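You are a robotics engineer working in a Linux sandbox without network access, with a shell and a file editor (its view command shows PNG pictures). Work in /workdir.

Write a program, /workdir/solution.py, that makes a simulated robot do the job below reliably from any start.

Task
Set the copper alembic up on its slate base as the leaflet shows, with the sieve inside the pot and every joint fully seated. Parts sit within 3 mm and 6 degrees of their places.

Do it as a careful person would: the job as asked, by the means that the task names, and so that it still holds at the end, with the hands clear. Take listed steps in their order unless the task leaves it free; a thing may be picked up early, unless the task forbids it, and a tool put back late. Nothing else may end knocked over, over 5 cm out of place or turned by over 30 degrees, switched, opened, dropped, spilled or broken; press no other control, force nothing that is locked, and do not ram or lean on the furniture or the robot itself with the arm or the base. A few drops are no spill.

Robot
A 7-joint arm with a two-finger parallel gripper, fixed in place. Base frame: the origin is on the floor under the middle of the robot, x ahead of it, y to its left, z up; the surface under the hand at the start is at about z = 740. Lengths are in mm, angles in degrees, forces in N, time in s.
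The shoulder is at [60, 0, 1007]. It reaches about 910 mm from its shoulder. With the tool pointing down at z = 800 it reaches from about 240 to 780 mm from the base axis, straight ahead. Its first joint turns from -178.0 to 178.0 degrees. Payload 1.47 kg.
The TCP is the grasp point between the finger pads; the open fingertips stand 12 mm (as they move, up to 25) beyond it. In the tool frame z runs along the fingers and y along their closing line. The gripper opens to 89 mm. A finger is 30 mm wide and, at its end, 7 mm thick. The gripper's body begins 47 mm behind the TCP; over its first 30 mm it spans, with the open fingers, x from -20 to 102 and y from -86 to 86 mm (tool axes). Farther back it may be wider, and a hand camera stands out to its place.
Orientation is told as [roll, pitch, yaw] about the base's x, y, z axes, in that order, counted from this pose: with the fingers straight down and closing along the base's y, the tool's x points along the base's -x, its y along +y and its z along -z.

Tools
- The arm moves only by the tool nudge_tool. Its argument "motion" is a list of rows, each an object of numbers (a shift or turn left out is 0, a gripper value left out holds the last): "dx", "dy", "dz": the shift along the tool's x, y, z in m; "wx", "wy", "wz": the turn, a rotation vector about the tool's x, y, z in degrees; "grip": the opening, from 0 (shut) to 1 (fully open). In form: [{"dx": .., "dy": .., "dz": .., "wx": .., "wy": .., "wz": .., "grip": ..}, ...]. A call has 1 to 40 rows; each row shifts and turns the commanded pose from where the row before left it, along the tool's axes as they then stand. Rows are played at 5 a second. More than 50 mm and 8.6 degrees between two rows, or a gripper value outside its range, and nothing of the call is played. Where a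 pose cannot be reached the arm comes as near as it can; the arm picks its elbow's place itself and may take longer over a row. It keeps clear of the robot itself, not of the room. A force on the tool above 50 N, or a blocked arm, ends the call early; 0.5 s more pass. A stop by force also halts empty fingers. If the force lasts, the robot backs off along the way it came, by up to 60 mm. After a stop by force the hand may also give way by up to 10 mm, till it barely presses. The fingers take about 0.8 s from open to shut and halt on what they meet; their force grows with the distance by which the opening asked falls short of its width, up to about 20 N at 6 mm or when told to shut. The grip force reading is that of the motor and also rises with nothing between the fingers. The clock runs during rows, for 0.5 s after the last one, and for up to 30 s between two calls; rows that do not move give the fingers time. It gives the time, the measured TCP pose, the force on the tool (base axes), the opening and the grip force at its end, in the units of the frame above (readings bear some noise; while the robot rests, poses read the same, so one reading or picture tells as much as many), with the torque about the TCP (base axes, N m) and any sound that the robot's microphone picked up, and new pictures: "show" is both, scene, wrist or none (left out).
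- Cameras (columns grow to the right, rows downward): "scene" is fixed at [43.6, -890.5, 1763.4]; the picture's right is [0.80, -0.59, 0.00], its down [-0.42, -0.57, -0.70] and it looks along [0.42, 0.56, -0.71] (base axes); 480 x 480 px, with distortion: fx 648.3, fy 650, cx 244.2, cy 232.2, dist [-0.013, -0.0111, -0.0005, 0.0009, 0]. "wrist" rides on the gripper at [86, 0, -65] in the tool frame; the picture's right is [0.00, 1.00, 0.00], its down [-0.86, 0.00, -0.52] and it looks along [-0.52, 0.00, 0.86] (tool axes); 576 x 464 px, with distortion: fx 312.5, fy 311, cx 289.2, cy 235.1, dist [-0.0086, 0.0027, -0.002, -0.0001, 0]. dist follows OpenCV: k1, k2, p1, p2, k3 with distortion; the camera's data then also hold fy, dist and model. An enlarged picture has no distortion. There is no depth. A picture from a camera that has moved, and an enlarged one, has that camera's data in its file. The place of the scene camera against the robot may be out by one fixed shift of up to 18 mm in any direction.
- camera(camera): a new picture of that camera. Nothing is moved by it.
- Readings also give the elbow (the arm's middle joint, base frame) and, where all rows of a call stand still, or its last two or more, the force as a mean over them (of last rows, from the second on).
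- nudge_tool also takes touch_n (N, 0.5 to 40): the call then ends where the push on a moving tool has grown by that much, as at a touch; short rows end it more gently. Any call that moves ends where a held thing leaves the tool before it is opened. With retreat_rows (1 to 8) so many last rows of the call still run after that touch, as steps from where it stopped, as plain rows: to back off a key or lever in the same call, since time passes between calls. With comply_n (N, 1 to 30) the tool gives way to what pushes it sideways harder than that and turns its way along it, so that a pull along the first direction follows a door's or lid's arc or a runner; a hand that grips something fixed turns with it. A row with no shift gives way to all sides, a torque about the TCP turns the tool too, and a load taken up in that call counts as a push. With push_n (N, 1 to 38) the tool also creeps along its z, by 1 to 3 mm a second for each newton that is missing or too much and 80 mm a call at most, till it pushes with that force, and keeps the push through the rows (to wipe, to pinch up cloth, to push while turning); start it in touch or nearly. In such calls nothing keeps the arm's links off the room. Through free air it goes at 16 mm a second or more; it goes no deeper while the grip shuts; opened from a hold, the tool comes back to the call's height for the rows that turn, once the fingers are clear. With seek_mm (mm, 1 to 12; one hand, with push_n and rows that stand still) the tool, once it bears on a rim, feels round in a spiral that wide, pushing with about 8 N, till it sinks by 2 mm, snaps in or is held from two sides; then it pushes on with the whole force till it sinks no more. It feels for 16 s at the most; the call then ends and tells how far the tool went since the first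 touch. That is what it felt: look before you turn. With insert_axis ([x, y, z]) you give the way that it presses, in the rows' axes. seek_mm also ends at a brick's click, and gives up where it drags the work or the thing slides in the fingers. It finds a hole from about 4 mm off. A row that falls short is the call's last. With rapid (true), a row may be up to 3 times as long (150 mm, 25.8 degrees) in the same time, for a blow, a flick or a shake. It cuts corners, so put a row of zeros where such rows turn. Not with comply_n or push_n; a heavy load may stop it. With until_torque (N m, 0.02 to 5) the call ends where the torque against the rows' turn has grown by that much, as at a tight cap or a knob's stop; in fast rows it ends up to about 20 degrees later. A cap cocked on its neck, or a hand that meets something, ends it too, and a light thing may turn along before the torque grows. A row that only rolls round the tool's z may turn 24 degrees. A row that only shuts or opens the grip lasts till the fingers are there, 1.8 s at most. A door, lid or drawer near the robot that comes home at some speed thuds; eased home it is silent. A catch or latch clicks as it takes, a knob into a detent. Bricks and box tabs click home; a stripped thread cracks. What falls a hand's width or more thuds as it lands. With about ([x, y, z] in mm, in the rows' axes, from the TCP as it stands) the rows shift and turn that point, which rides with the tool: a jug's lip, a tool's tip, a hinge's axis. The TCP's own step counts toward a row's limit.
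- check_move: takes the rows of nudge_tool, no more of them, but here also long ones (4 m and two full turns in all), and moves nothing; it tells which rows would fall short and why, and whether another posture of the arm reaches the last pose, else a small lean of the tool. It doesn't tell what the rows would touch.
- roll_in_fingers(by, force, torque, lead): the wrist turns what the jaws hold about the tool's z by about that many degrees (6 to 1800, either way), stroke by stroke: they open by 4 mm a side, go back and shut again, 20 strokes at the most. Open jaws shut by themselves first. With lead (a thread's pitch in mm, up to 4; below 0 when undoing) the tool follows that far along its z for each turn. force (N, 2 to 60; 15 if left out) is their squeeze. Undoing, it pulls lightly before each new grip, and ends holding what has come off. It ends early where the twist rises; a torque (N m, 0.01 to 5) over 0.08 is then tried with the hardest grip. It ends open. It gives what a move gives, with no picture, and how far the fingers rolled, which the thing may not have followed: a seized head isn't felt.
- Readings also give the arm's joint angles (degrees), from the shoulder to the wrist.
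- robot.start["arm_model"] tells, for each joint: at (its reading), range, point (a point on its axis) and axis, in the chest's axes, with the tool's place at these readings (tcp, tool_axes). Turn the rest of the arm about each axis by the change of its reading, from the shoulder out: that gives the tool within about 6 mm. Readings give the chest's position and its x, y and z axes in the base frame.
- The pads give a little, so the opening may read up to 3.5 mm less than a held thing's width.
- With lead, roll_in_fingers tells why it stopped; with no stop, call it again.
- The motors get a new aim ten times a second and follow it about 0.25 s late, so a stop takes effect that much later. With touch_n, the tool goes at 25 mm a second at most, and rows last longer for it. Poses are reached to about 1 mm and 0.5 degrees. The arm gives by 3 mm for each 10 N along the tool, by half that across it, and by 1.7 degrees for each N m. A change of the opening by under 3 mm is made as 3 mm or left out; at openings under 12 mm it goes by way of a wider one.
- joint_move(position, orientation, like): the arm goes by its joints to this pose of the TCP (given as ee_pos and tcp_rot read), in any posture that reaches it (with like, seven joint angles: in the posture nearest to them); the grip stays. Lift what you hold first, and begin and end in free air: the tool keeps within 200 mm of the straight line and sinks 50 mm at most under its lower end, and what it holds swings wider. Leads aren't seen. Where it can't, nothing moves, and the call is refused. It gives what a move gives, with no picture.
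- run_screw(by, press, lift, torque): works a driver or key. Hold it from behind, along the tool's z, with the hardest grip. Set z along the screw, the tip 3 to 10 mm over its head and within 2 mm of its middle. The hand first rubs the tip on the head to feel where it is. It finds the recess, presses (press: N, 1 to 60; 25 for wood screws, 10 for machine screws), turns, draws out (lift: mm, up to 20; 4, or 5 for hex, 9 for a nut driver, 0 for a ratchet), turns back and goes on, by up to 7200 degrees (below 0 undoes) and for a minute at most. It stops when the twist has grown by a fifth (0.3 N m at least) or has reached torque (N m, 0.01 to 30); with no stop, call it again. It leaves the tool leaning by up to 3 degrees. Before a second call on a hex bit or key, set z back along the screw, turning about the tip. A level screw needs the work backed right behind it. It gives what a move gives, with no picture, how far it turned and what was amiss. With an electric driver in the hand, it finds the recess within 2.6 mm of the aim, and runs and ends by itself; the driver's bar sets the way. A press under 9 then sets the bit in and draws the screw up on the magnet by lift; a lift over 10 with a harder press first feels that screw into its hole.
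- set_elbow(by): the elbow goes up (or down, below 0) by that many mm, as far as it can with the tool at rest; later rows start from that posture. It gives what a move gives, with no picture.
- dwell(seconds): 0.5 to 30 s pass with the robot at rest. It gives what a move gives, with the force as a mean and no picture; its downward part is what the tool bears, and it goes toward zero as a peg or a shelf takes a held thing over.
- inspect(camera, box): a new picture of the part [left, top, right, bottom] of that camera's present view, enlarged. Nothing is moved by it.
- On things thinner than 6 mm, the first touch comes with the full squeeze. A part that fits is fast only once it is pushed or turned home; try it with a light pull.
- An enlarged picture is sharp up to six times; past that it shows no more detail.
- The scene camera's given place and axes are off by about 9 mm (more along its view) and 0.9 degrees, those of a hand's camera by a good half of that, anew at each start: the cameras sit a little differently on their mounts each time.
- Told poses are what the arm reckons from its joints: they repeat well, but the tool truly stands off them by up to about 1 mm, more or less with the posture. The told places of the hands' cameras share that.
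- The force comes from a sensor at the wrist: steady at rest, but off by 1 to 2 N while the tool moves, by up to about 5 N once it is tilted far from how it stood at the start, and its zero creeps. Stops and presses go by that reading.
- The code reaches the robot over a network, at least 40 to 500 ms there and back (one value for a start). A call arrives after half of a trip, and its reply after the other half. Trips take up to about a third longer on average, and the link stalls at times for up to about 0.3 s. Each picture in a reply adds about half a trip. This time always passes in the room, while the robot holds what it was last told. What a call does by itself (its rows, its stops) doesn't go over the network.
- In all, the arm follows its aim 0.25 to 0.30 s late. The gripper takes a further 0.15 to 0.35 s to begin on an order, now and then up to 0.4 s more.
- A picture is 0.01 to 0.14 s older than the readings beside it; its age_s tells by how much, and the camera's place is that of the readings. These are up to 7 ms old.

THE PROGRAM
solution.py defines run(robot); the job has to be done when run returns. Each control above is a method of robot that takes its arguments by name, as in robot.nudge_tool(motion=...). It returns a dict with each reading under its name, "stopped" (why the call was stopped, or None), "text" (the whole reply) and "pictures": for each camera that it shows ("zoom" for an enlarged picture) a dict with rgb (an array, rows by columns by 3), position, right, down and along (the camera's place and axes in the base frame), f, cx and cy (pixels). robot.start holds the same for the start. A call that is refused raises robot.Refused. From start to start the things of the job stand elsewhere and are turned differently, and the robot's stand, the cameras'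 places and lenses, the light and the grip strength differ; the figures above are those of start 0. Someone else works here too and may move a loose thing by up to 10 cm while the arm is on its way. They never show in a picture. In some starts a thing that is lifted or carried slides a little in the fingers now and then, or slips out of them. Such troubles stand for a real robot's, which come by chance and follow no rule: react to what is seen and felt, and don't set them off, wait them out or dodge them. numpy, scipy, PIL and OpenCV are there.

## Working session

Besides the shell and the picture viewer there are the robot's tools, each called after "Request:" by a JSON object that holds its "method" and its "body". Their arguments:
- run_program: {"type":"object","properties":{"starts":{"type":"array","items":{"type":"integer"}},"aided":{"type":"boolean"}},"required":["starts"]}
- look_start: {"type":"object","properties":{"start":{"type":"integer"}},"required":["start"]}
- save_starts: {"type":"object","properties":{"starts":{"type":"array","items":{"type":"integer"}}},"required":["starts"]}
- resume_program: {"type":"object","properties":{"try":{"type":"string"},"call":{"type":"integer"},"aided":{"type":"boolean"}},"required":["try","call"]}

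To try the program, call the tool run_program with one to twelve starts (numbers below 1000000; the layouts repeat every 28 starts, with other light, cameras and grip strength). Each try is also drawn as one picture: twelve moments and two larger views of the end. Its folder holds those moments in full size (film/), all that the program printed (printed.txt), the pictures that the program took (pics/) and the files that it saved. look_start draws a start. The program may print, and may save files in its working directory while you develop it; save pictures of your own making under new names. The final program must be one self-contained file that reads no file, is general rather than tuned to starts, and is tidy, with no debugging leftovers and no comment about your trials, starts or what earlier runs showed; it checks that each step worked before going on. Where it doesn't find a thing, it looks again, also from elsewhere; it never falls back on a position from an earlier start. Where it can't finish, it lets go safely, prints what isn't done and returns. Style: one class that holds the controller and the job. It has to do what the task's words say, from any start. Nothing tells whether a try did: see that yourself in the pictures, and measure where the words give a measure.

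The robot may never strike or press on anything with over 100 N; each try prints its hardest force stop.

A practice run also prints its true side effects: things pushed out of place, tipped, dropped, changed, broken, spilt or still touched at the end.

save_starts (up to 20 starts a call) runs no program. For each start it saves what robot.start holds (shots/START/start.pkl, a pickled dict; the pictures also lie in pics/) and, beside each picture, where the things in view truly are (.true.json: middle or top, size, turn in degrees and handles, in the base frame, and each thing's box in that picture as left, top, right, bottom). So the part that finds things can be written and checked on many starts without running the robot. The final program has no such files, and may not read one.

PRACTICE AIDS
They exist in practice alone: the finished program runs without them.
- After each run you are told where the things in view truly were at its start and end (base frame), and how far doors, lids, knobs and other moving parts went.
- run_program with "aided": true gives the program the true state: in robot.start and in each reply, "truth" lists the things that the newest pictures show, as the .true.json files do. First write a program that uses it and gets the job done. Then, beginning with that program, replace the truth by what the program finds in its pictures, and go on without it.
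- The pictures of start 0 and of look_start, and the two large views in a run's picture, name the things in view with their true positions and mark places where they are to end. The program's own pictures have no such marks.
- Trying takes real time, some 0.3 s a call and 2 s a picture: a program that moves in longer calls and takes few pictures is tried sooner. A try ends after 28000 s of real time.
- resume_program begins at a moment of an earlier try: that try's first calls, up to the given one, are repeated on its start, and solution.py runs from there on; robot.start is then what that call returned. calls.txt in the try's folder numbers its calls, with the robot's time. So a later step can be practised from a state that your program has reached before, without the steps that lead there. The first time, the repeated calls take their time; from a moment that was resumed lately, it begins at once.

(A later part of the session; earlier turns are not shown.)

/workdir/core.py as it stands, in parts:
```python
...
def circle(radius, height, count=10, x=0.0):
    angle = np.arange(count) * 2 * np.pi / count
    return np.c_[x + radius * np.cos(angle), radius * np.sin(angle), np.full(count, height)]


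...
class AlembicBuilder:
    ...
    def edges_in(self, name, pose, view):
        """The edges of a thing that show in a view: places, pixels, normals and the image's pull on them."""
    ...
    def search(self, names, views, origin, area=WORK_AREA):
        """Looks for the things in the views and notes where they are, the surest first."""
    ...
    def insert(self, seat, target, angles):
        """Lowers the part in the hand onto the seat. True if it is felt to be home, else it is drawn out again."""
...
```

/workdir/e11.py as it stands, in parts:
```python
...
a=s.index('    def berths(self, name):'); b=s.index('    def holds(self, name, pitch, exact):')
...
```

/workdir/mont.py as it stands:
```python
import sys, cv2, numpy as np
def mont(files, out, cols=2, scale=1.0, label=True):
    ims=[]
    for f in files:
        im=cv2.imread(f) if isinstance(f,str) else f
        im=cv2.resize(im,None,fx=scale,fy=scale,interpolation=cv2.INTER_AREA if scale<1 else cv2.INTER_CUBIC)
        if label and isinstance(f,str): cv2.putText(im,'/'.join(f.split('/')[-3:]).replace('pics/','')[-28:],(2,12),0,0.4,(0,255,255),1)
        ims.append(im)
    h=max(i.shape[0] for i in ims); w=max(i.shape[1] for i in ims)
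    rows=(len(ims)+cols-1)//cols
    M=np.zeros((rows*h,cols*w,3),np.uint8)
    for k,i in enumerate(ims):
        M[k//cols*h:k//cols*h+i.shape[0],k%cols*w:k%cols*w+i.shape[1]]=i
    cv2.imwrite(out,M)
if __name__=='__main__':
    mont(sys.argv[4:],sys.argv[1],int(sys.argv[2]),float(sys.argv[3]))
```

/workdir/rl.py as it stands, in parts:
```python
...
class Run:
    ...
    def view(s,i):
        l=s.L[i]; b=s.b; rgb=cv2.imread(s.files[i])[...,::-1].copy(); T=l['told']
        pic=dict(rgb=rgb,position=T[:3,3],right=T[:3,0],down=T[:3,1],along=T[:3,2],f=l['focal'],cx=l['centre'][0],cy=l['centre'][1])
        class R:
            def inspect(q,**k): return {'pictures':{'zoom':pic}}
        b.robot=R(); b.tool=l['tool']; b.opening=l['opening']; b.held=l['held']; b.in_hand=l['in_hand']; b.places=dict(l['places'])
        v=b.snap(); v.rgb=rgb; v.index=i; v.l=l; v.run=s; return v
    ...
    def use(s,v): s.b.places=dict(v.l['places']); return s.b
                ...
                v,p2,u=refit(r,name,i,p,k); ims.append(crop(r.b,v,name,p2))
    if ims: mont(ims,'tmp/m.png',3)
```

```bash
cd /workdir && sed -n '/install neck/,$p' runs/031_start196/dbg.txt | cut -c1-220 | head -90
```

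```text
> install neck call 448 t 830
  < plan neck w10 lean24 set24 r32 c15 q[-28.0, 56.0, -5.0, 57.0, -20.0, 56.0, -111.0] w88.8
  > take neck call 451 t 836
       fit neck [114] u0.57 d [0.1, -0.3, -0.0] [0.0, 0.0, 0.1] err [0.1, -0.7, -0.1] tilt 0.0/0
       fit neck [115] u0.71 d [-0.0, -0.8, 0.6] [-0.6, -0.4, 0.2] err [0.1, -1.5, 0.5] tilt 0.7/0
       fit neck [116] u0.66 d [0.2, -0.4, 1.5] [-0.7, -0.4, 0.4] err [0.3, -1.1, 1.4] tilt 0.8/0
      grip bias [-0.2, 0.5, -0.2] [-0.3, 0.2, 0.2] w10.0 True
   joint_move 471 like [78.3, 60.2, -44.9, 146.0, 35.2, -43.7, -70.1] got [81.7, 63.1, -53.6, 105.2, -8.2, 62.7, 7.5]
   STOP 471 joint_move the force on the tool passed its limit at 51 N (the readings are from after the stop); the commanded pose is now the measured one F [-1.0, -1.5, 0.6] w 10.0
      < swing  False w10.0
    < travel  False w10.0
    < travel  False w10.0
    < travel  False w10.0
DROP neck side 1 roll 35 view 118
  < take neck False w60.4
  > recover neck call 474 t 900
    > check_towers  call 477 t 907
        < travel  False w88.8
        < travel  False w88.8
         home dome [] u0.00 d [0.0, 0.0, 0.0] err [-0.3, 0.4, 0.3] tilt 0.0/0
      < is_home dome False w88.8
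        < travel  False w88.8
        < travel  False w88.8
         home column [] u0.00 d [0.0, 0.0, 0.0] err [0.6, 0.1, 0.3] tilt 0.0/0
      < is_home column False w88.8
        < travel  False w88.8
        < travel  False w88.8
         home sieve [] u0.00 d [0.0, 0.0, 0.0] err [-0.4, -0.2, 0.0] tilt 0.0/0
      < is_home sieve False w88.8
        < travel  False w88.8
        < travel  False w88.8
         home pot [] u0.00 d [0.0, 0.0, 0.0] err [0.6, 0.4, 0.3] tilt 0.0/0
      < is_home pot False w88.8
        < travel  False w88.8
        < travel  False w88.8
         home stove [] u0.00 d [0.0, 0.0, 0.0] err [0.5, 0.1, 0.0] tilt 0.0/0
      < is_home stove False w88.8
        < travel  False w88.8
        < travel  False w88.8
         home burner [] u0.00 d [0.0, 0.0, 0.0] err [0.5, 0.5, -1.0] tilt 0.0/0
      < is_home burner False w88.8
        < travel  False w88.8
        < travel  False w88.8
         home coil [] u0.00 d [0.0, 0.0, 0.0] err [-0.1, -0.1, 0.0] tilt 0.0/0
      < is_home coil False w88.8
        < travel  False w88.8
        < travel  False w88.8
         home bucket [] u0.00 d [0.0, 0.0, 0.0] err [0.1, -0.4, 0.3] tilt 0.0/0
      < is_home bucket False w88.8
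        < travel  False w88.8
        < travel  False w88.8
         home stand [] u0.00 d [0.0, 0.0, 0.0] err [-0.5, -1.0, 0.0] tilt 0.0/0
      < is_home stand False w88.8
        < travel  False w88.8
        < travel  False w88.8
         home receiver [] u0.00 d [0.0, 0.0, 0.0] err [0.4, -0.4, 0.0] tilt 0.0/0
      < is_home receiver False w88.8
    < check_towers  None w88.8
    > look_again  call 477 t 907
      < travel  False w88.8
      < travel  False w88.8
      < travel  False w88.8
      < travel  False w88.8
Traceback (most recent call last):
  File "solution.py", line 1778, in run
    d.build()
    ~~~~~~~^^
  File "solution.py", line 1628, in build
    self.assemble()
    ~~~~~~~~~~~~~^^
  File "solution.py", line 1621, in assemble
    self.install(name, elsewhere=tries[name] == TRIES // 2)
    ~~~~~~~~~~~~^^^^^^^^^^^^^^^^^^^^^^^^^^^^^^^^^^^^^^^^^^^
  File "solution.py", line 1716, in f
    try: r=base(s,*a,**k)
           ~~~~^^^^^^^^^^
  File "solution.py", line 1598, in install
    self.recover(name)
    ~~~~~~~~~~~~^^^^^^
  File "solution.py", line 1716, in f
    try: r=base(s,*a,**k)
           ~~~~^^^^^^^^^^
  File "solution.py", line 1569, in recover
    self.look_again()
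    ~~~~~~~~~~~~~~~^^
  File "solution.py", line 1716, in f
    try: r=base(s,*a,**k)
           ~~~~^^^^^^^^^^
  File "solution.py", line 1240, in look_again
    self.search(self.missing(PARTS), views, self.places["slate"], (x - 240, x + 240, y - 240, y + 240))
```

View /workdir/runs/031_start196/film.png

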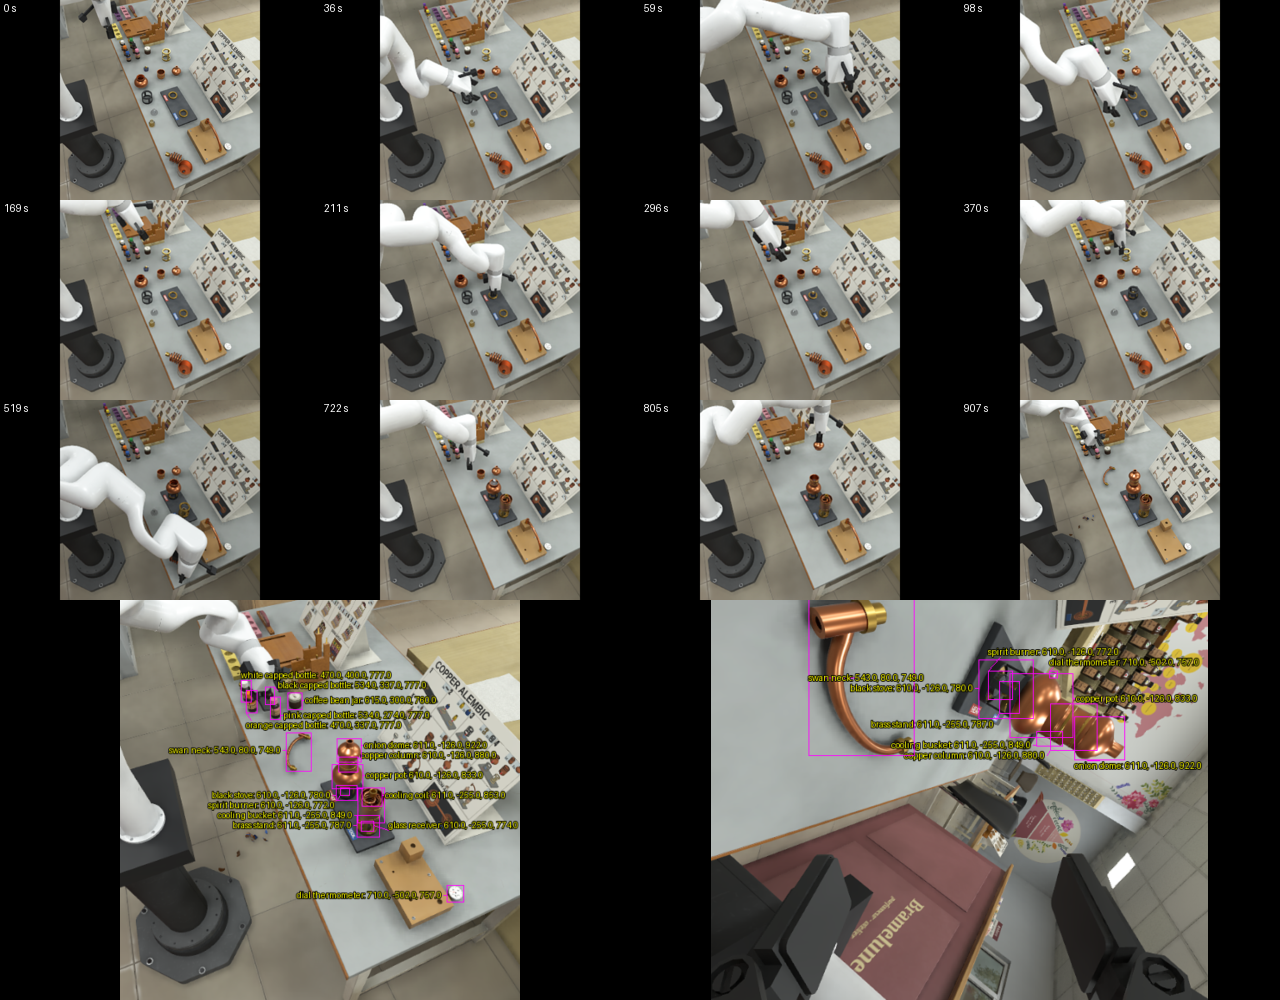

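```bash
cd /workdir && python3 - <<'E'
import re,glob,numpy as np
n=0
for f in sorted(glob.glob('runs/0[2-3]*/dbg.txt')):
    L=open(f).read().split('\n')
    for i,l in enumerate(L):
        m=re.search(r'joint_move (\d+) like (\[.*?\]) got (\[.*?\])',l)
        if m:
            n+=1; a,b=np.array(eval(m[2])),np.array(eval(m[3]))
            if a[5]<12 or abs(a[4])>70:
                ctx=[x.strip() for x in L[:i] if x.strip().startswith('>')][-1]
                print(f[5:-8],m[1],a.round().astype(int).tolist(),b.round().astype(int).tolist(),ctx[:30])
        if 'refused' in l: print(f[5:-8],l.strip()[:230])
print(n)
E
for d in runs/031_*; do echo "== $d"; sed -n '/DROP neck/,$p' $d/dbg.txt | grep -E "DROP|found neck|< plan neck w|< put neck|< take neck False|> set_aside neck|< insert|STOP" | sed -E 's/ q\[.*//; s/ +/ /g; s/ call.*//; s/ w[0-9.]+$//; s/ at \[.*, ([0-9.]+)\]/ z\1/; s/[<>] //; s/neck //; s/ view.*//' | head -30 | tr '\n' ';' | cut -c1-900; echo; done
```

```text
023_start22 772 [-6, 24, 8, 141, 144, 78, -96] [-5, 24, 8, 141, 144, 77, -96] > put neck call 766 t 1482
024_start42 399 [-37, 22, 5, 114, 76, 101, 44] [-37, 22, 5, 114, 76, 101, 44] > put coil call 394 t 825
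024_start47 NOTE refused joint_move 19 it found no way there; nothing moved now [16.9, -5.2, 43.1, 173.5, 13.3, -39.1, 1.4] like [-46.4, -75.1, 80.6, 164.6, -51.5, -72.2, 89.2]
024_start47 NOTE refused joint_move 341 it found no way there; nothing moved now [-8.8, -17.0, 61.6, 149.5, -3.4, 24.0, 175.5] like [153.6, 42.0, -98.2, 146.3, 46.8, 34.3, 138.7]
024_start47 NOTE refused joint_move 347 it found no way there; nothing moved now [-24.0, -20.0, 82.0, 151.6, 6.6, 18.2, 172.6] like [152.7, 33.5, -91.1, 149.4, 39.2, 23.9, 148.4]
024_start47 360 [5, 29, 7, 113, 84, 106, 39] [6, 29, 6, 113, 84, 106, 39] > put coil call 356 t 695
024_start51 19 [-81, -52, 84, 165, -48, -61, 68] [-80, -49, 84, 166, -47, -59, 65] > calibrate  call 4 t 8
024_start55 NOTE refused joint_move 18 it found no way there; nothing moved now [48.6, -13.8, -16.1, 152.4, -158.5, 9.9, 156.7] like [-61.1, -59.5, 80.3, 165.0, -51.1, -62.8, 76.6]
024_start56 19 [-22, 5, 0, 163, -6, -38, 2] [-23, 5, 1, 163, -6, -38, 1] > calibrate  call 4 t 8
024_start56 556 [-59, 40, 11, 87, 76, 97, 54] [-59, 40, 11, 87, 77, 97, 54] > put coil call 551 t 1332
024_start59 NOTE refused joint_move 19 it found no way there; nothing moved now [9.1, -12.2, 43.8, 174.4, 5.4, -34.5, 8.9] like [-49.3, -70.5, 77.1, 165.0, -54.9, -69.1, 86.9]
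024_start59 405 [2, 25, 6, 109, 77, 100, 45] [3, 25, 6, 109, 77, 100, 46] > put coil call 400 t 722
024_start62 NOTE refused joint_move 18 it found no way there; nothing moved now [45.9, -14.2, -13.4, 151.1, -155.6, 8.1, 154.1] like [-57.2, -50.6, 77.0, 165.0, -52.0, -55.3, 71.3]
025_start57 20 [42, 4, 0, 163, 12, -37, -3] [35, 4, 8, 163, 13, -38, -4] > calibrate  call 4 t 8
025_start57 437 [39, -1, 0, 132, -118, 41, -44] [60, -1, -20, 132, -118, 42, -45] > put coil call 433 t 890
025_start61 20 [42, 2, 0, 162, 13, -34, -5] [26, 2, 17, 162, 14, -34, -6] > calibrate  call 4 t 6
025_start63 433 [56, 32, 11, 121, -8, -14, -4] [55, 32, 12, 121, -6, -14, -4] > take stove call 429 t 795
025_start63 794 [22, 40, 13, 101, -8, -14, -4] [23, 40, 10, 101, -14, -15, 3] > look_again  call 788 t 1506
025_start63 832 [22, 40, 13, 101, -8, -14, -4] [22, 40, 12, 101, -11, -15, -1] > look_again  call 827 t 1592
025_start63 836 [66, 40, -20, 88, -71, 18, 98] [66, 40, -20, 88, -70, 18, 98] > look_again  call 827 t 1592
025_start64 663 [97, 8, -1, 155, -127, 59, 103] [94, 8, 2, 155, -127, 59, 102] > put neck call 658 t 1229
025_start66 20 [47, 4, 0, 163, 14, -37, -4] [39, 4, 9, 163, 14, -37, -5] > calibrate  call 4 t 7
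025_start66 268 [26, 15, 43, 155, -150, 58, 163] [25, 15, 44, 155, -150, 58, 163] > put receiver call 263 t 610
025_start71 268 [27, 34, 11, 158, -19, -68, -11] [26, 34, 12, 158, -18, -68, -11] > put receiver call 263 t 549
025_start71 857 [1, 49, 15, 100, 92, 105, -146] [1, 49, 15, 100, 92, 105, -146] > put coil call 851 t 1769
025_start76 19 [37, 12, -1, 152, 9, -34, -3] [37, 13, -1, 152, 8, -34, -3] > calibrate  call 4 t 7
025_start76 NOTE refused joint_move 392 it found no way there; nothing moved now [-58.3, 72.4, 80.9, 138.7, -151.5, 45.0, 87.6] like [26.7, 25.8, 0.5, 145.9, -3.1, -51.6, 0.2]
025_start76 NOTE refused joint_move 397 it found no way there; nothing moved now [-45.7, 67.5, 76.6, 118.1, -143.7, 34.4, 84.9] like [20.7, 31.2, 2.3, 127.4, -9.3, -38.6, 2.5]
025_start76 762 [21, 19, 5, 131, 141, 65, 17] [21, 19, 5, 131, 141, 65, 17] > put column call 757 t 1731
027_start28 19 [-23, 3, 0, 163, -7, -37, 2] [-33, 3, 11, 163, -6, -36, 1] > calibrate  call 4 t 7
027_start28 490 [-59, 41, 11, 85, 75, 98, 54] [-59, 41, 11, 85, 76, 98, 54] > put coil call 485 t 963
027_start32 647 [27, 13, -1, 140, -105, 20, 134] [25, 13, 1, 140, -106, 21, 135] > take neck call 642 t 1360
027_start33 19 [41, 2, 0, 164, 12, -36, -4] [25, 2, 16, 164, 13, -35, -5] > calibrate  call 4 t 7
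027_start33 776 [76, 27, -7, 103, -81, 96, -51] [75, 27, -6, 103, -81, 96, -50] > put thermometer call 771 t 1
027_start35 596 [107, 28, -7, 132, -123, 68, 158] [104, 28, -4, 132, -123, 70, 158] > put neck call 591 t 1181
027_start36 544 [2, 30, 7, 102, 73, 104, 47] [2, 30, 7, 102, 73, 104, 47] > put coil call 539 t 1017
027_start36 707 [96, -36, -40, 157, 11, -18, 86] [97, -36, -41, 157, 11, -18, 86] > put neck call 703 t 1364
027_start36 711 [34, -24, -5, 146, 98, 34, 1] [32, -24, -4, 146, 99, 34, 1] > put neck call 703 t 1364
027_start36 826 [89, 17, -1, 164, 12, -49, 1] [89, 17, -1, 164, 13, -49, 1] > take thermometer call 819 t 
027_start37 NOTE refused joint_move 474 it found no way there; nothing moved now [94.4, 30.8, 21.6, 78.3, -28.9, 92.3, 138.9] like [111.6, 29.2, -2.4, 79.0, -18.7, 89.0, 132.6]
027_start38 20 [47, 4, 0, 163, 13, -38, -4] [40, 4, 6, 163, 13, -38, -4] > calibrate  call 4 t 7
028_start84 19 [-22, 2, 0, 163, -7, -34, 2] [-45, 2, 23, 163, -6, -35, 1] > calibrate  call 4 t 7
028_start85 19 [42, 1, 0, 164, 14, -35, -5] [26, 1, 16, 164, 13, -35, -5] > calibrate  call 4 t 8
028_start88 NOTE refused joint_move 827 it found no way there; nothing moved now [134.9, -22.7, -173.8, 122.1, 175.4, 29.7, -57.5] like [-39.4, 37.4, -0.3, 132.2, -3.7, -54.6, 123.0]
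028_start89 19 [41, 3, 0, 164, 12, -37, -4] [39, 3, 3, 164, 13, -37, -4] > calibrate  call 4 t 7
028_start89 569 [55, -7, 1, 142, -132, 56, 75] [57, -7, -1, 142, -132, 56, 75] > put neck call 564 t 1156
028_start89 651 [6, 28, -1, 149, 5, -45, 0] [6, 27, -1, 149, 4, -45, 1] > take thermometer call 646 t 
028_start91 NOTE refused joint_move 595 it found no way there; nothing moved now [77.0, 39.7, 33.6, 128.6, -113.6, 105.3, -81.8] like [117.7, 34.1, -9.0, 127.7, -99.4, 83.1, -76.4]
028_start91 NOTE refused joint_move 605 it found no way there; nothing moved now [77.5, 39.6, 34.4, 128.5, -110.8, 105.3, -82.0] like [118.7, 33.9, -8.7, 127.4, -96.4, 83.1, -77.3]
028_start91 NOTE refused joint_move 616 it found no way there; nothing moved now [77.0, 40.0, 34.9, 129.2, -111.9, 106.4, -82.6] like [118.9, 33.9, -8.7, 128.1, -97.2, 83.5, -78.0]
028_start91 NOTE refused joint_move 626 it found no way there; nothing moved now [75.8, 38.2, 36.1, 128.9, -109.7, 103.5, -84.4] like [117.9, 32.1, -8.1, 127.5, -95.3, 81.4, -80.7]
028_start91 NOTE refused joint_move 636 it found no way there; nothing moved now [75.1, 37.2, 36.9, 128.6, -108.1, 101.8, -86.5] like [117.3, 31.0, -7.8, 127.6, -94.5, 80.1, -82.9]
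028_start91 NOTE refused joint_move 646 it found no way there; nothing moved now [74.4, 36.3, 37.5, 128.5, -106.9, 100.2, -88.4] like [116.8, 30.0, -7.5, 127.6, -93.9, 79.0, -85.4]
028_start92 310 [55, -12, -4, 158, -144, 28, 156] [55, -12, -4, 158, -144, 27, 156] > put stand call 304 t 666
028_start92 316 [45, 16, -1, 155, 12, -49, -2] [44, 16, 0, 155, 12, -49, -2] > put stand call 304 t 666
028_start93 129 [88, 20, 7, 128, 15, 9, -25] [86, 20, 9, 128, 12, 8, -23] > take burner call 124 t 241
028_start94 20 [47, 3, 0, 164, 14, -37, -4] [31, 3, 17, 164, 16, -37, -6] > calibrate  call 4 t 7
028_start94 1024 [69, 44, 8, 93, -3, -12, -5] [70, 45, 5, 92, -18, -12, 11] > look_again  call 1015 t 2534
028_start94 1204 [46, 40, 15, 88, 70, 28, -103] [48, 39, 13, 88, 71, 29, -103] > look_again  call 1199 t 2993
028_start95 335 [40, 23, -37, 151, 142, 91, -163] [38, 22, -35, 151, 141, 90, -163] > put stand call 327 t 689
029_start91 NOTE refused joint_move 1156 it found no way there; nothing moved now [106.7, 45.6, 18.1, 63.1, -52.2, 85.5, 111.1] like [121.0, 44.3, -7.2, 64.5, -35.6, 78.5, 105.1]
031_start196 19 [-22, 4, 0, 163, -6, -37, 2] [-30, 4, 9, 163, -6, -36, 1] > calibrate  call 4 t 7
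031_start196 471 [78, 60, -45, 146, 35, -44, -70] [82, 63, -54, 105, -8, 63, 8] > take neck call 451 t 836
031_start197 19 [41, 3, 0, 163, 12, -37, -4] [40, 3, 1, 163, 12, -37, -4] > calibrate  call 4 t 8
031_start197 693 [-32, 31, 45, 124, -3, -8, -129] [-31, 31, 47, 124, 14, -8, -144] > take neck call 689 t 1612
031_start197 697 [-32, 32, 32, 134, -34, -22, -106] [-32, 32, 32, 133, -36, -21, -104] > take neck call 689 t 1612
031_start198 NOTE refused joint_move 519 it found no way there; nothing moved now [60.0, 21.4, 21.3, 137.6, -140.0, 41.6, 54.0] like [108.5, 40.5, -16.9, 143.2, 33.3, -52.0, -88.9]
031_start198 661 [9, 20, 2, 156, -10, -46, -112] [10, 20, 2, 156, -10, -46, -112] > take neck call 654 t 1492
031_start198 NOTE refused joint_move 673 it found no way there; nothing moved now [10.6, 60.8, -10.6, 65.5, -117.6, -88.0, 128.9] like [2.1, 28.0, 6.0, 106.9, 54.9, 75.6, -53.6]
031_start199 489 [2, 29, 7, 102, 73, 104, 47] [3, 29, 6, 102, 73, 104, 48] > put coil call 484 t 1025
031_start199 931 [65, 19, 2, 150, -17, -46, -15] [66, 19, 2, 150, -17, -46, -15] > take neck call 926 t 2063
031_start199 1047 [73, 15, 1, 133, -123, 26, 145] [71, 15, 3, 133, -123, 26, 144] > take neck call 1041 t 2340
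031_start200 470 [50, 16, -3, 145, -98, 51, 55] [50, 16, -3, 145, -98, 51, 56] > take neck call 450 t 810
031_start202 514 [59, 38, 2, 152, -7, -66, -104] [59, 38, 2, 152, -7, -66, -104] > take neck call 496 t 934
031_start205 424 [6, 15, 3, 122, 77, 101, 41] [4, 16, 5, 122, 76, 101, 41] > put coil call 419 t 807
031_start205 NOTE refused joint_move 648 it found no way there; nothing moved now [86.4, 14.9, -3.5, 131.8, -101.1, 9.9, -63.9] like [141.2, 24.9, -49.2, 144.7, 5.7, -12.9, -151.2]
031_start206 20 [46, 4, 0, 164, 13, -38, -3] [39, 4, 7, 164, 14, -39, -4] > calibrate  call 4 t 6
031_start206 388 [49, 0, 0, 131, -104, 52, -49] [20, 0, 29, 131, -105, 51, -49] > put coil call 383 t 819
031_start206 602 [39, -5, 0, 146, -154, 46, 108] [38, -5, 1, 146, -154, 46, 108] > put neck call 595 t 1281
031_start207 653 [-72, 36, 68, 135, -13, -3, -139] [-72, 36, 67, 135, -15, -4, -137] > take neck call 649 t 1379
3494
== runs/031_start196
DROP side 1 roll 35; take False;

== runs/031_start197
DROP side 1 roll 55; take False; found e1 lean97/97 z748.9 ; set_aside neck; plan w17 lean19 set78 r12 c97; put True; found e2 lean97/97 z780.7 ; set_aside neck; plan w10 lean46 set51 r19 c68; put True; found e0 lean3/3 z801.4 ; plan w10 lean9 set12 r14 c48; put True;

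== runs/031_start198
DROP side 1 roll 55; take False; found e2 lean98/97 z749.1 ; set_aside neck; plan w10 lean26 set101 r9 c105; put True; found e1 lean98/97 z780.8 ; found e1 lean98/97 z780.6 ; set_aside neck; plan w10 lean50 set49 r17 c75; put True; found e1 lean3/3 z801.6 ; plan w10 lean21 set24 r19 c40; put True;

== runs/031_start199
DROP side 1 roll 55; take False; found e1 lean97/97 z749.0 ; set_aside neck; plan w17 lean15 set102 r13 c93; STOP 656 nudge_tool stopped in row 4: the held thing left the tool; the commanded pose is now the measured one F [0.0, -0.1, 0.1] w 0.0; take False; found e1 lean98/97 z749.1 ; set_aside neck; plan w17 lean22 set114 r14 c100; take False; found e1 lean97/97 z749.0 ; set_aside neck; plan w17 lean15 set102 r13 c105; STOP 828 nudge_tool stopped in row 1: the held thing left the tool; the commanded pose is now the measured one F [-0.2, -0.3, 1.0] w 0.0; take False; found e1 lean97/97 z749.0 ; set_aside neck; plan w17 lean15 set102 r13 c103; STOP 886 nudge_tool stopped in row 4: the held thing left the tool; the commanded pose is now the measured one F [-0.2, -0.7, 0.0] w 0.0; take False; found e0 lean97/97 z748.8 ; set_aside neck; plan w17 lean57 set42 r13 c131; take False; found e0 le

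== runs/031_start200
DROP side 1 roll 55; take False; found e1 lean97/97 z748.9 ; set_aside neck; plan w17 lean19 set78 r12 c97; put True; found e1 lean98/97 z780.5 ; set_aside neck; plan w10 lean37 set64 r15 c69; put True; found e0 lean3/4 z801.1 ; plan w10 lean33 set36 r27 c36; put True;

== runs/031_start201
DROP side 1 roll 55; take False; found e1 lean97/97 z749.3 ; set_aside neck; plan w17 lean19 set78 r11 c104; put True; found e2 lean98/97 z781.2 ; set_aside neck; plan w10 lean50 set51 r19 c67; put True; found e1 lean3/3 z801.7 ; plan w10 lean9 set12 r14 c49; put True;

== runs/031_start202
DROP side 1 roll 55; take False; found e2 lean98/97 z749.2 ; set_aside neck; plan w17 lean20 set78 r11 c105; put False; put False; put False; put False; put False; put False; put False; found e1 lean98/97 z749.6 ; set_aside neck; plan w17 lean46 set54 r13 c108; STOP 642 nudge_tool stopped in row 1: the held thing left the tool; the commanded pose is now the measured one F [1.0, 1.0, 2.6] w 0.0; take False; found e2 lean98/97 z749.1 ; set_aside neck; plan w10 lean25 set85 r9 c114; put True; found e1 lean98/97 z781.5 ; set_aside neck; plan w10 lean55 set48 r22 c68; put True; found e0 lean3/3 z801.8 ; plan w10 lean9 set12 r13 c52; put False; put True; put False;

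== runs/031_start203
DROP side -1 roll 55; take False; found e1 lean97/97 z748.9 ; plan w10 lean25 set82 r27 c50; put True;

== runs/031_start204
DROP side -1 roll 55; take False; found e1 lean100/97 z750.3 ; plan w10 lean26 set85 r23 c62; insert False; put True;

== runs/031_start205
DROP side -1 roll 55; take False; found e1 lean97/97 z748.9 ; plan w10 lean37 set79 r13 c92; put True;

== runs/031_start206

== runs/031_start207
DROP side 1 roll 55; take False; found e1 lean97/97 z749.0 ; set_aside neck; plan w17 lean5 set102 r13 c100; put True; found e1 lean98/97 z780.8 ; set_aside neck; plan w10 lean46 set52 r19 c69; put True; found e0 lean3/3 z801.4 ; plan w10 lean21 set24 r20 c26; STOP 732 nudge_tool stopped in row 8: the held thing left the tool; the commanded pose is now the measured one F [-1.4, -0.1, -0.1] w 0.0; take False; found e0 lean7/7 z806.0 ; plan w10 lean17 set24 r18 c49; put True;
```

```bash
cd /workdir && sed -n 460,478p runs/031_start196/calls.txt; ls runs/031_start196 | head; python3 - <<'E'
import re,glob,numpy as np
n=0;k=0
for f in sorted(glob.glob('runs/03[01]*/dbg.txt')+glob.glob('runs/028*/dbg.txt')):
    L=open(f).read().split('\n')
    for i,l in enumerate(L):
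        if l.strip().startswith('short'):
            k+=1; ctx=[x.strip() for x in L[:i] if x.strip().startswith('>')][-1]
            print(f[5:-8],ctx[:22],re.sub(r'\s+',' ',l)[:130],l[l.rindex('['):],'||',L[i+1].strip()[:70])
print(k)
E
```

```text
460 858.0 s nudge_tool
461 859.1 s nudge_tool
462 859.3 s inspect
463 861.0 s nudge_tool
464 862.1 s dwell
465 862.3 s inspect
466 865.4 s nudge_tool
467 870.1 s nudge_tool
468 878.9 s nudge_tool
469 882.9 s nudge_tool
470 886.9 s nudge_tool
471 890.6 s joint_move
472 895.7 s nudge_tool
473 896.8 s dwell
474 900.3 s nudge_tool
475 904.2 s nudge_tool
476 905.6 s nudge_tool
477 906.8 s dwell
calls.txt
dbg.txt
film
film.png
log.pkl
pics
printed.txt
solution.py
031_start197 > take neck call 553 t  short 575 time: 1296.4 / ee_pos: [272.2, 543.3, 811.9] / tcp_rot: [58.3, -16.3, -129.2] / force: [-0.8, 0.9, -0.4] / torque: [-0. [89.5, 82.7, -17.7, 23.6, -27.5, 114.7, 18.1] || DROP neck side 1 roll 55 view 142
031_start201 > take neck call 452 t  short 473 time: 862.5 / ee_pos: [274.2, 541.6, 810.6] / tcp_rot: [58.4, -16.3, -129.5] / force: [2.1, 1.7, -1.0] / torque: [-0.2, [87.5, 82.6, -8.8, 23.1, -35.3, 115.9, 19.8] || DROP neck side 1 roll 55 view 118
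031_start207 > take neck call 514 t  short 537 time: 1092.1 / ee_pos: [368.1, 446.6, 819.6] / tcp_rot: [56.2, -9.8, 106.0] / force: [-1.8, 0.7, 0.8] / torque: [-0.05, [39.7, 81.3, 9.1, 21.0, 24.8, 124.5, 119.2] || DROP neck side 1 roll 55 view 134
031_start207 > recover neck call 53  short 538 time: 1096.0 / ee_pos: [366.2, 446.1, 893.9] / tcp_rot: [56.0, -9.6, 105.7] / force: [-1.8, 0.8, 0.8] / torque: [-0.06, [36.8, 76.0, 24.0, 20.8, 15.4, 128.7, 126.8] || touch: False off goal [-1.9, -0.5, -5.7] F [-1.8, 0.8, 0.8] call 538
4
```

```bash
cd /workdir && ls runs/031_start196/pics | tail -4; cat runs/031_start196/pics/$(ls runs/031_start196/pics | grep json | tail -1) | head -50; ls runs/031_start196/film; sed -n '/DROP neck/,$p' runs/031_start202/dbg.txt | sed -n '/put neck call/,$p' | cut -c1-150 | head -40
```

```text
513_zoom.json
513_zoom.png
516_zoom.json
516_zoom.png
{"position": [665.0, -331.5, 872.4], "right": [1.0, -0.0025, -0.0037], "down": [0.0016, -0.5713, 0.8208], "along": [-0.0042, -0.8208, -0.5713], "f": 508.5, "cx": 323.5, "cy": 277.9, "age_s": 0.015}00_0s.png
01_36s.png
02_59s.png
03_98s.png
04_169s.png
05_211s.png
06_296s.png
07_370s.png
08_519s.png
09_722s.png
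10_805s.png
11_907s.png
    > put neck call 576 t 1129
        slid [0.0, 0.0, -0.0] [-0.0, -0.0, -0.0] view 146 true [-1.2, 0.3, 0.1] err [-0.7, -0.5, 0.9] tilt 97.8/97
    < put neck False w16.8
    > recover neck call 577 t 1129
      > set_down  call 577 t 1129
        > put neck call 577 t 1129
            slid [0.0, 0.0, 0.0] [-0.0, -0.0, -0.0] view 147 true [-1.2, 0.3, 0.1] err [-0.7, -0.5, 0.9] tilt 97.8/97
        < put neck False w16.8
        > put neck call 578 t 1129
            slid [0.0, 0.0, -0.0] [-0.0, -0.0, -0.0] view 148 true [-1.2, 0.3, 0.1] err [-0.7, -0.5, 0.9] tilt 97.8/97
        < put neck False w16.8
        > put neck call 579 t 1129
            slid [0.0, 0.0, -0.0] [-0.0, -0.0, -0.0] view 149 true [-1.2, 0.3, 0.1] err [-0.7, -0.5, 0.9] tilt 97.8/97
        < put neck False w16.8
        > put neck call 580 t 1129
            slid [0.0, 0.0, 0.0] [-0.0, -0.0, -0.0] view 150 true [-1.2, 0.3, 0.1] err [-0.7, -0.5, 0.9] tilt 97.8/97
        < put neck False w16.8
        > put neck call 581 t 1129
            slid [0.0, 0.0, -0.0] [-0.0, -0.0, -0.0] view 151 true [-1.5, 0.3, 1.0] err [-0.7, -0.5, 1.9] tilt 97.8/97
        < put neck False w16.8
        > put neck call 582 t 1129
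            slid [0.0, 0.0, -0.0] [-0.0, -0.0, -0.0] view 152 true [-1.2, 0.3, 0.1] err [-0.7, -0.5, 0.9] tilt 97.8/97
        < put neck False w16.8
          touch: False off goal [0.4, 0.8, 31.2] F [0.4, -0.3, 0.8] call 586
      < set_down  None w30.8
      > check_towers  call 591 t 1181
   joint_move 594 like [33.3, 8.7, 0.2, 84.6, 5.0, 87.0, 85.9] got [33.5, 8.9, 0.1, 84.4, 4.8, 87.2, 86.1]
   joint_move 598 like [49.4, 10.9, -0.3, 81.6, -4.9, 88.4, -78.1] got [46.9, 10.8, 2.6, 81.9, -5.2, 88.2, -77.6]
           home dome [153, 154] u0.58 d [0.5, -0.5, 0.0] err [-0.4, -0.2, 0.3] tilt 0.0/0
   joint_move 602 like [20.0, 13.0, 0.4, 90.4, 5.1, 77.1, 84.1] got [20.3, 13.0, 0.0, 90.4, 5.2, 77.1, 84.0]
   joint_move 606 like [35.4, 14.4, -0.4, 88.5, -5.0, 78.0, -79.0] got [31.0, 14.4, 4.8, 88.5, -6.1, 78.1, -77.9]
           home coil [155, 156] u0.55 d [-0.1, -0.4, 0.6] err [0.5, -0.2, 0.6] tilt 0.1/0
      < check_towers  None w88.8
      > look_again  call 608 t 1227
   joint_move 619 like [64.9, -1.4, -0.2, 126.1, 25.3, 36.3, -53.3] got [49.6, -1.5, 15.1, 126.3, 25.8, 36.1, -53.7]
        > settle_doubt  call 621 t 1247
   joint_move 626 like [71.5, 10.2, -0.3, 111.2, -5.6, 59.9, -73.7] got [70.9, 10.3, 0.3, 110.9, -5.8, 60.2, -73.5]
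          doubt neck -> m0.55 c0.83 lean98 err [0.1, -1.0, 0.6] tilt 97.7/97
         found neck e1 lean98/97 at [283.1, 453.0, 749.6] 
      < look_again  None w88.8
```

```bash
cd /workdir && grep -v joint_move runs/031_start202/dbg.txt | tail -75 | head -62 | cut -c1-150; echo ......; grep -v joint_move runs/031_start207/dbg.txt | grep -B12 -A3 "STOP 732" | cut -c1-150; echo ....; sed -n '/DROP neck/,$p' runs/031_start199/dbg.txt | grep -E "found neck|< plan neck w|< put neck|< take neck False|STOP" | sed -E 's/ q\[.*//; s/ +/ /g' | cut -c1-90 | tail -22
```

```text
    < sight_bearers neck False w10.1
  < put neck False w10.1
  > recover neck call 870 t 1879
    > set_down  call 870 t 1879
      > put neck call 870 t 1879
          slid [0.2, -0.5, 0.5] [-0.3, -0.2, -0.2] view 223 true [0.2, -0.4, -0.2] err [-0.9, -0.2, 1.7] tilt 0.3/1
            slid [0.0, -0.0, -0.0] [-0.0, 0.0, 0.0] view 224 true [0.1, -0.7, -0.6] err [-0.6, 0.0, 1.3] tilt 0.2/1
              touch: False off goal [-0.3, 0.6, 14.8] F [-0.6, 0.6, 0.9] call 877
              touch: False off goal [-0.2, -0.1, 14.7] F [-0.4, 0.9, 1.1] call 878
            gap 2.0 drift [-0.2, 0.8] call 879
             fit neck [225] u0.65 d [0.5, 0.2, -0.0] [0.0, 0.0, -0.3] err [0.0, -0.2, -0.1] tilt 0.0/0
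      < put neck True w88.8
      > put neck call 885 t 1906
      < put neck False w88.8
      > put neck call 885 t 1906
      < put neck False w88.8
      > put neck call 885 t 1906
      < put neck False w88.8
      > put neck call 885 t 1906
      < put neck False w88.8
    < set_down  None w88.8
    > check_towers  call 888 t 1942
         home dome [226, 227] u0.51 d [0.3, -0.2, 0.0] err [-0.4, -0.4, 0.3] tilt 0.0/0
         home coil [228, 229] u0.52 d [-1.1, -0.5, 0.7] err [-0.6, -0.2, 0.7] tilt 0.9/0
    < check_towers  None w88.8
    > look_again  call 905 t 1990
      > settle_doubt  call 917 t 2013
        doubt neck -> m0.53 c0.76 lean0 err [-0.3, -0.2, 1.7] tilt 0.3/0
       found neck e0 lean0/0 at [710.7, 158.8, 804.7] 
    < look_again  None w88.8
< install neck None w88.8
> hemmed_in  call 926 t 2040
< hemmed_in  [] w88.8
> install neck call 926 t 2040
  < plan neck w10 lean24 set24 r33 c29 q[24.0, 39.0, -6.0, 86.0, -25.0, 47.0, -99.0] w88.8
  > take neck call 929 t 2050
       fit neck [237] u0.63 d [-0.4, 0.2, -0.0] [0.0, 0.0, 0.1] err [-0.6, -0.1, 1.7] tilt 0.3/0
       fit neck [238] u0.66 d [0.9, -0.4, -0.4] [0.1, -0.4, -0.0] err [0.3, -0.5, 1.3] tilt 0.5/0
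       fit neck [239] u0.64 d [0.9, -0.6, -0.0] [-0.2, -0.5, -0.0] err [0.3, -0.6, 1.7] tilt 0.8/0
      grip bias [-0.7, 0.5, 0.7] [-0.5, -0.1, 0.2] w10.1 True
  < take neck True w10.1
  > put neck call 943 t 2076
      slid [1.5, 0.3, 1.4] [-0.8, 1.3, -0.2] view 241 true [0.4, 0.1, -0.1] err [-0.8, 0.4, -1.1] tilt 1.1/1
         fit dome [242] u0.35 d [0.3, 0.3, 0.0] [0.0, 0.0, 0.0] err [-0.4, 0.1, 0.3] tilt 0.0/0
         fit coil [243] u0.68 d [-0.6, -0.8, 0.0] [0.0, 0.0, 0.0] err [0.0, -0.6, 0.0] tilt 0.0/0
        slid [-0.1, -0.0, 0.1] [0.3, 0.1, 0.3] view 244 true [-0.1, -0.0, 0.4] err [-1.1, 0.9, -0.9] tilt 0.1/1
          touch: False off goal [0.9, 0.5, 4.9] F [-0.2, 0.7, 1.1] call 955
        gap -1.1 drift [0.9, 0.5] call 955
         fit neck [245] u0.62 d [-0.4, 0.5, 0.0] [0.0, 0.0, 0.3] err [-0.6, -0.4, 0.1] tilt 0.0/0
  < put neck True w88.8
< install neck None w88.8
> hemmed_in  call 961 t 2108
< hemmed_in  [] w88.8
> install thermometer call 961 t 2108
  < plan thermometer w34 lean0 set0 r29 c1 q[24.0, 53.0, -0.0, 67.0, -0.0, 60.0, -51.0] w88.8
  > take thermometer call 964 t 2115
       fit thermometer [247] u0.51 d [-0.7, 0.3, 0.0] [0.0, 0.0, 0.0] err [-0.9, 0.1, 0.0] tilt 0.0/0
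       fit thermometer [248] u0.56 d [0.3, 0.4, 0.8] [0.2, -0.0, -0.0] err [-0.6, 0.5, 0.8] tilt 0.2/0
       fit thermometer [249] u0.55 d [0.1, 0.4, 0.5] [-0.1, -0.0, -0.0] err [-0.8, 0.5, 0.5] tilt 0.1/0
      grip bias [1.4, -0.4, -0.7] [0.0, -0.1, 0.0] w33.9 True
  < take thermometer True w33.9
  > put thermometer call 981 t 2140
......
         found neck e0 lean3/3 at [599.7, 130.9, 801.4] 
      < look_again  None w88.8
  < set_aside neck True w88.8
< install neck None w88.8
> hemmed_in  call 715 t 1557
< hemmed_in  [] w88.8
> install neck call 715 t 1557
  < plan neck w10 lean21 set24 r20 c26 q[12.0, 41.0, 0.0, 76.0, 2.0, 84.0, 9.0] w88.8
  > take neck call 718 t 1582
       fit neck [181] u0.56 d [0.0, 0.1, 0.0] [0.0, 0.0, -0.1] err [-0.3, -0.0, 1.4] tilt 3.1/3
       fit neck [182] u0.68 d [-0.7, 0.0, -1.4] [-0.1, 0.0, 0.0] err [-1.0, -0.0, 0.1] tilt 3.1/3
       fit neck [183] u0.65 d [-0.7, 0.1, -0.5] [-0.0, 0.1, 0.0] err [-1.0, 0.0, 1.0] tilt 3.0/3
   STOP 732 nudge_tool stopped in row 8: the held thing left the tool; the commanded pose is now the measured one F [-1.4, -0.1, -0.1] w 0.0
      grip bias [-0.4, -0.6, 0.8] [0.2, -0.1, -0.4] w0.0 False
  < take neck False w0.0
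  > recover neck call 732 t 1608
....
 < plan neck w17 lean15 set102 r13 c103
 STOP 886 nudge_tool stopped in row 4: the held thing left the tool; the commanded pose is
 < take neck False w0.0
 found neck e0 lean97/97 at [211.8, 508.8, 748.8] 
 < plan neck w17 lean57 set42 r13 c131
 < take neck False w24.9
 found neck e0 lean97/97 at [214.9, 507.7, 748.9] 
 < plan neck w10 lean51 set65 r3 c229
 < put neck False w9.9
 < put neck False w9.9
 < put neck False w9.9
 < put neck True w88.9
 < put neck False w88.9
 < put neck False w88.9
 < put neck False w88.9
 found neck e1 lean98/97 at [591.9, 187.2, 780.3] 
 found neck e1 lean98/97 at [591.7, 187.3, 780.4] 
 < plan neck w10 lean50 set49 r22 c70
 < put neck True w88.9
 found neck e0 lean3/3 at [530.2, 271.0, 801.0] 
 < plan neck w10 lean21 set24 r21 c96
 < put neck True w88.9
```

```bash
cd /workdir && grep -v joint_move runs/031_start202/dbg.txt | tail -92 | head -19 | cut -c1-150; python3 - <<'E'
import sys; sys.path.insert(0,'/workdir')
from rl import *
r=Run('runs/031_start202'); ims=[]
for i in (221,222):
    v=r.view(i); b=r.use(v); print(i,v.l['stack'])
    n=v.l['stack'][-1][1] if v.l['stack'][-1][0]=='sharpen' else None
    im=v.rgb[...,::-1].copy()
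    if n:
        _,e,_,_=b.edges_in(n,b.places[n],v)
        for x in e: cv2.circle(im,tuple(np.round(x).astype(int)),1,(0,255,0),-1)
    ims.append(im)
cv2.imwrite('tmp/m.png',np.hstack([cv2.resize(i,(640,516)) for i in ims]))
E
```

```text
  < set_aside neck True w88.8
< install neck None w88.8
> hemmed_in  call 844 t 1809
< hemmed_in  [] w88.8
> install neck call 844 t 1809
  < plan neck w10 lean9 set12 r13 c52 q[19.0, 34.0, 0.0, 89.0, 2.0, 66.0, 13.0] w88.8
  > take neck call 847 t 1838
       fit neck [216] u0.61 d [0.6, 0.5, -0.0] [-0.0, -0.0, 0.2] err [0.5, 0.5, 1.8] tilt 3.2/3
       fit neck [217] u0.65 d [-0.9, -0.1, -1.2] [-0.5, 0.4, -0.2] err [-0.5, 0.4, 0.6] tilt 2.9/3
       fit neck [218] u0.71 d [-0.9, 0.2, -0.6] [-0.4, 0.5, -0.3] err [-0.4, 0.6, 1.2] tilt 2.8/3
      grip bias [-1.3, 0.2, 0.7] [-0.3, -0.6, 0.1] w10.1 True
  < take neck True w10.1
  > put neck call 862 t 1863
      slid [-0.1, -0.0, -0.6] [-0.0, 0.0, 0.0] view 220 true [0.3, -0.8, -0.5] err [0.2, -0.1, 2.0] tilt 3.2/3
         fit dome [221] u0.67 d [0.2, -0.5, 0.0] [0.0, 0.0, 0.0] err [-0.7, -0.2, 0.3] tilt 0.0/0
         fit coil [222] u0.18 d [-1.0, 0.2, 0.0] [0.0, 0.0, 0.0] err [-0.5, 0.5, 0.0] tilt 0.0/0
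      < sharpen coil False w10.1
    < sight_bearers neck False w10.1
  < put neck False w10.1
221 [('install', 'neck'), ('put', 'neck'), ('sight_bearers', 'neck'), ('sharpen', 'dome')]
222 [('install', 'neck'), ('put', 'neck'), ('sight_bearers', 'neck'), ('sharpen', 'coil')]
```

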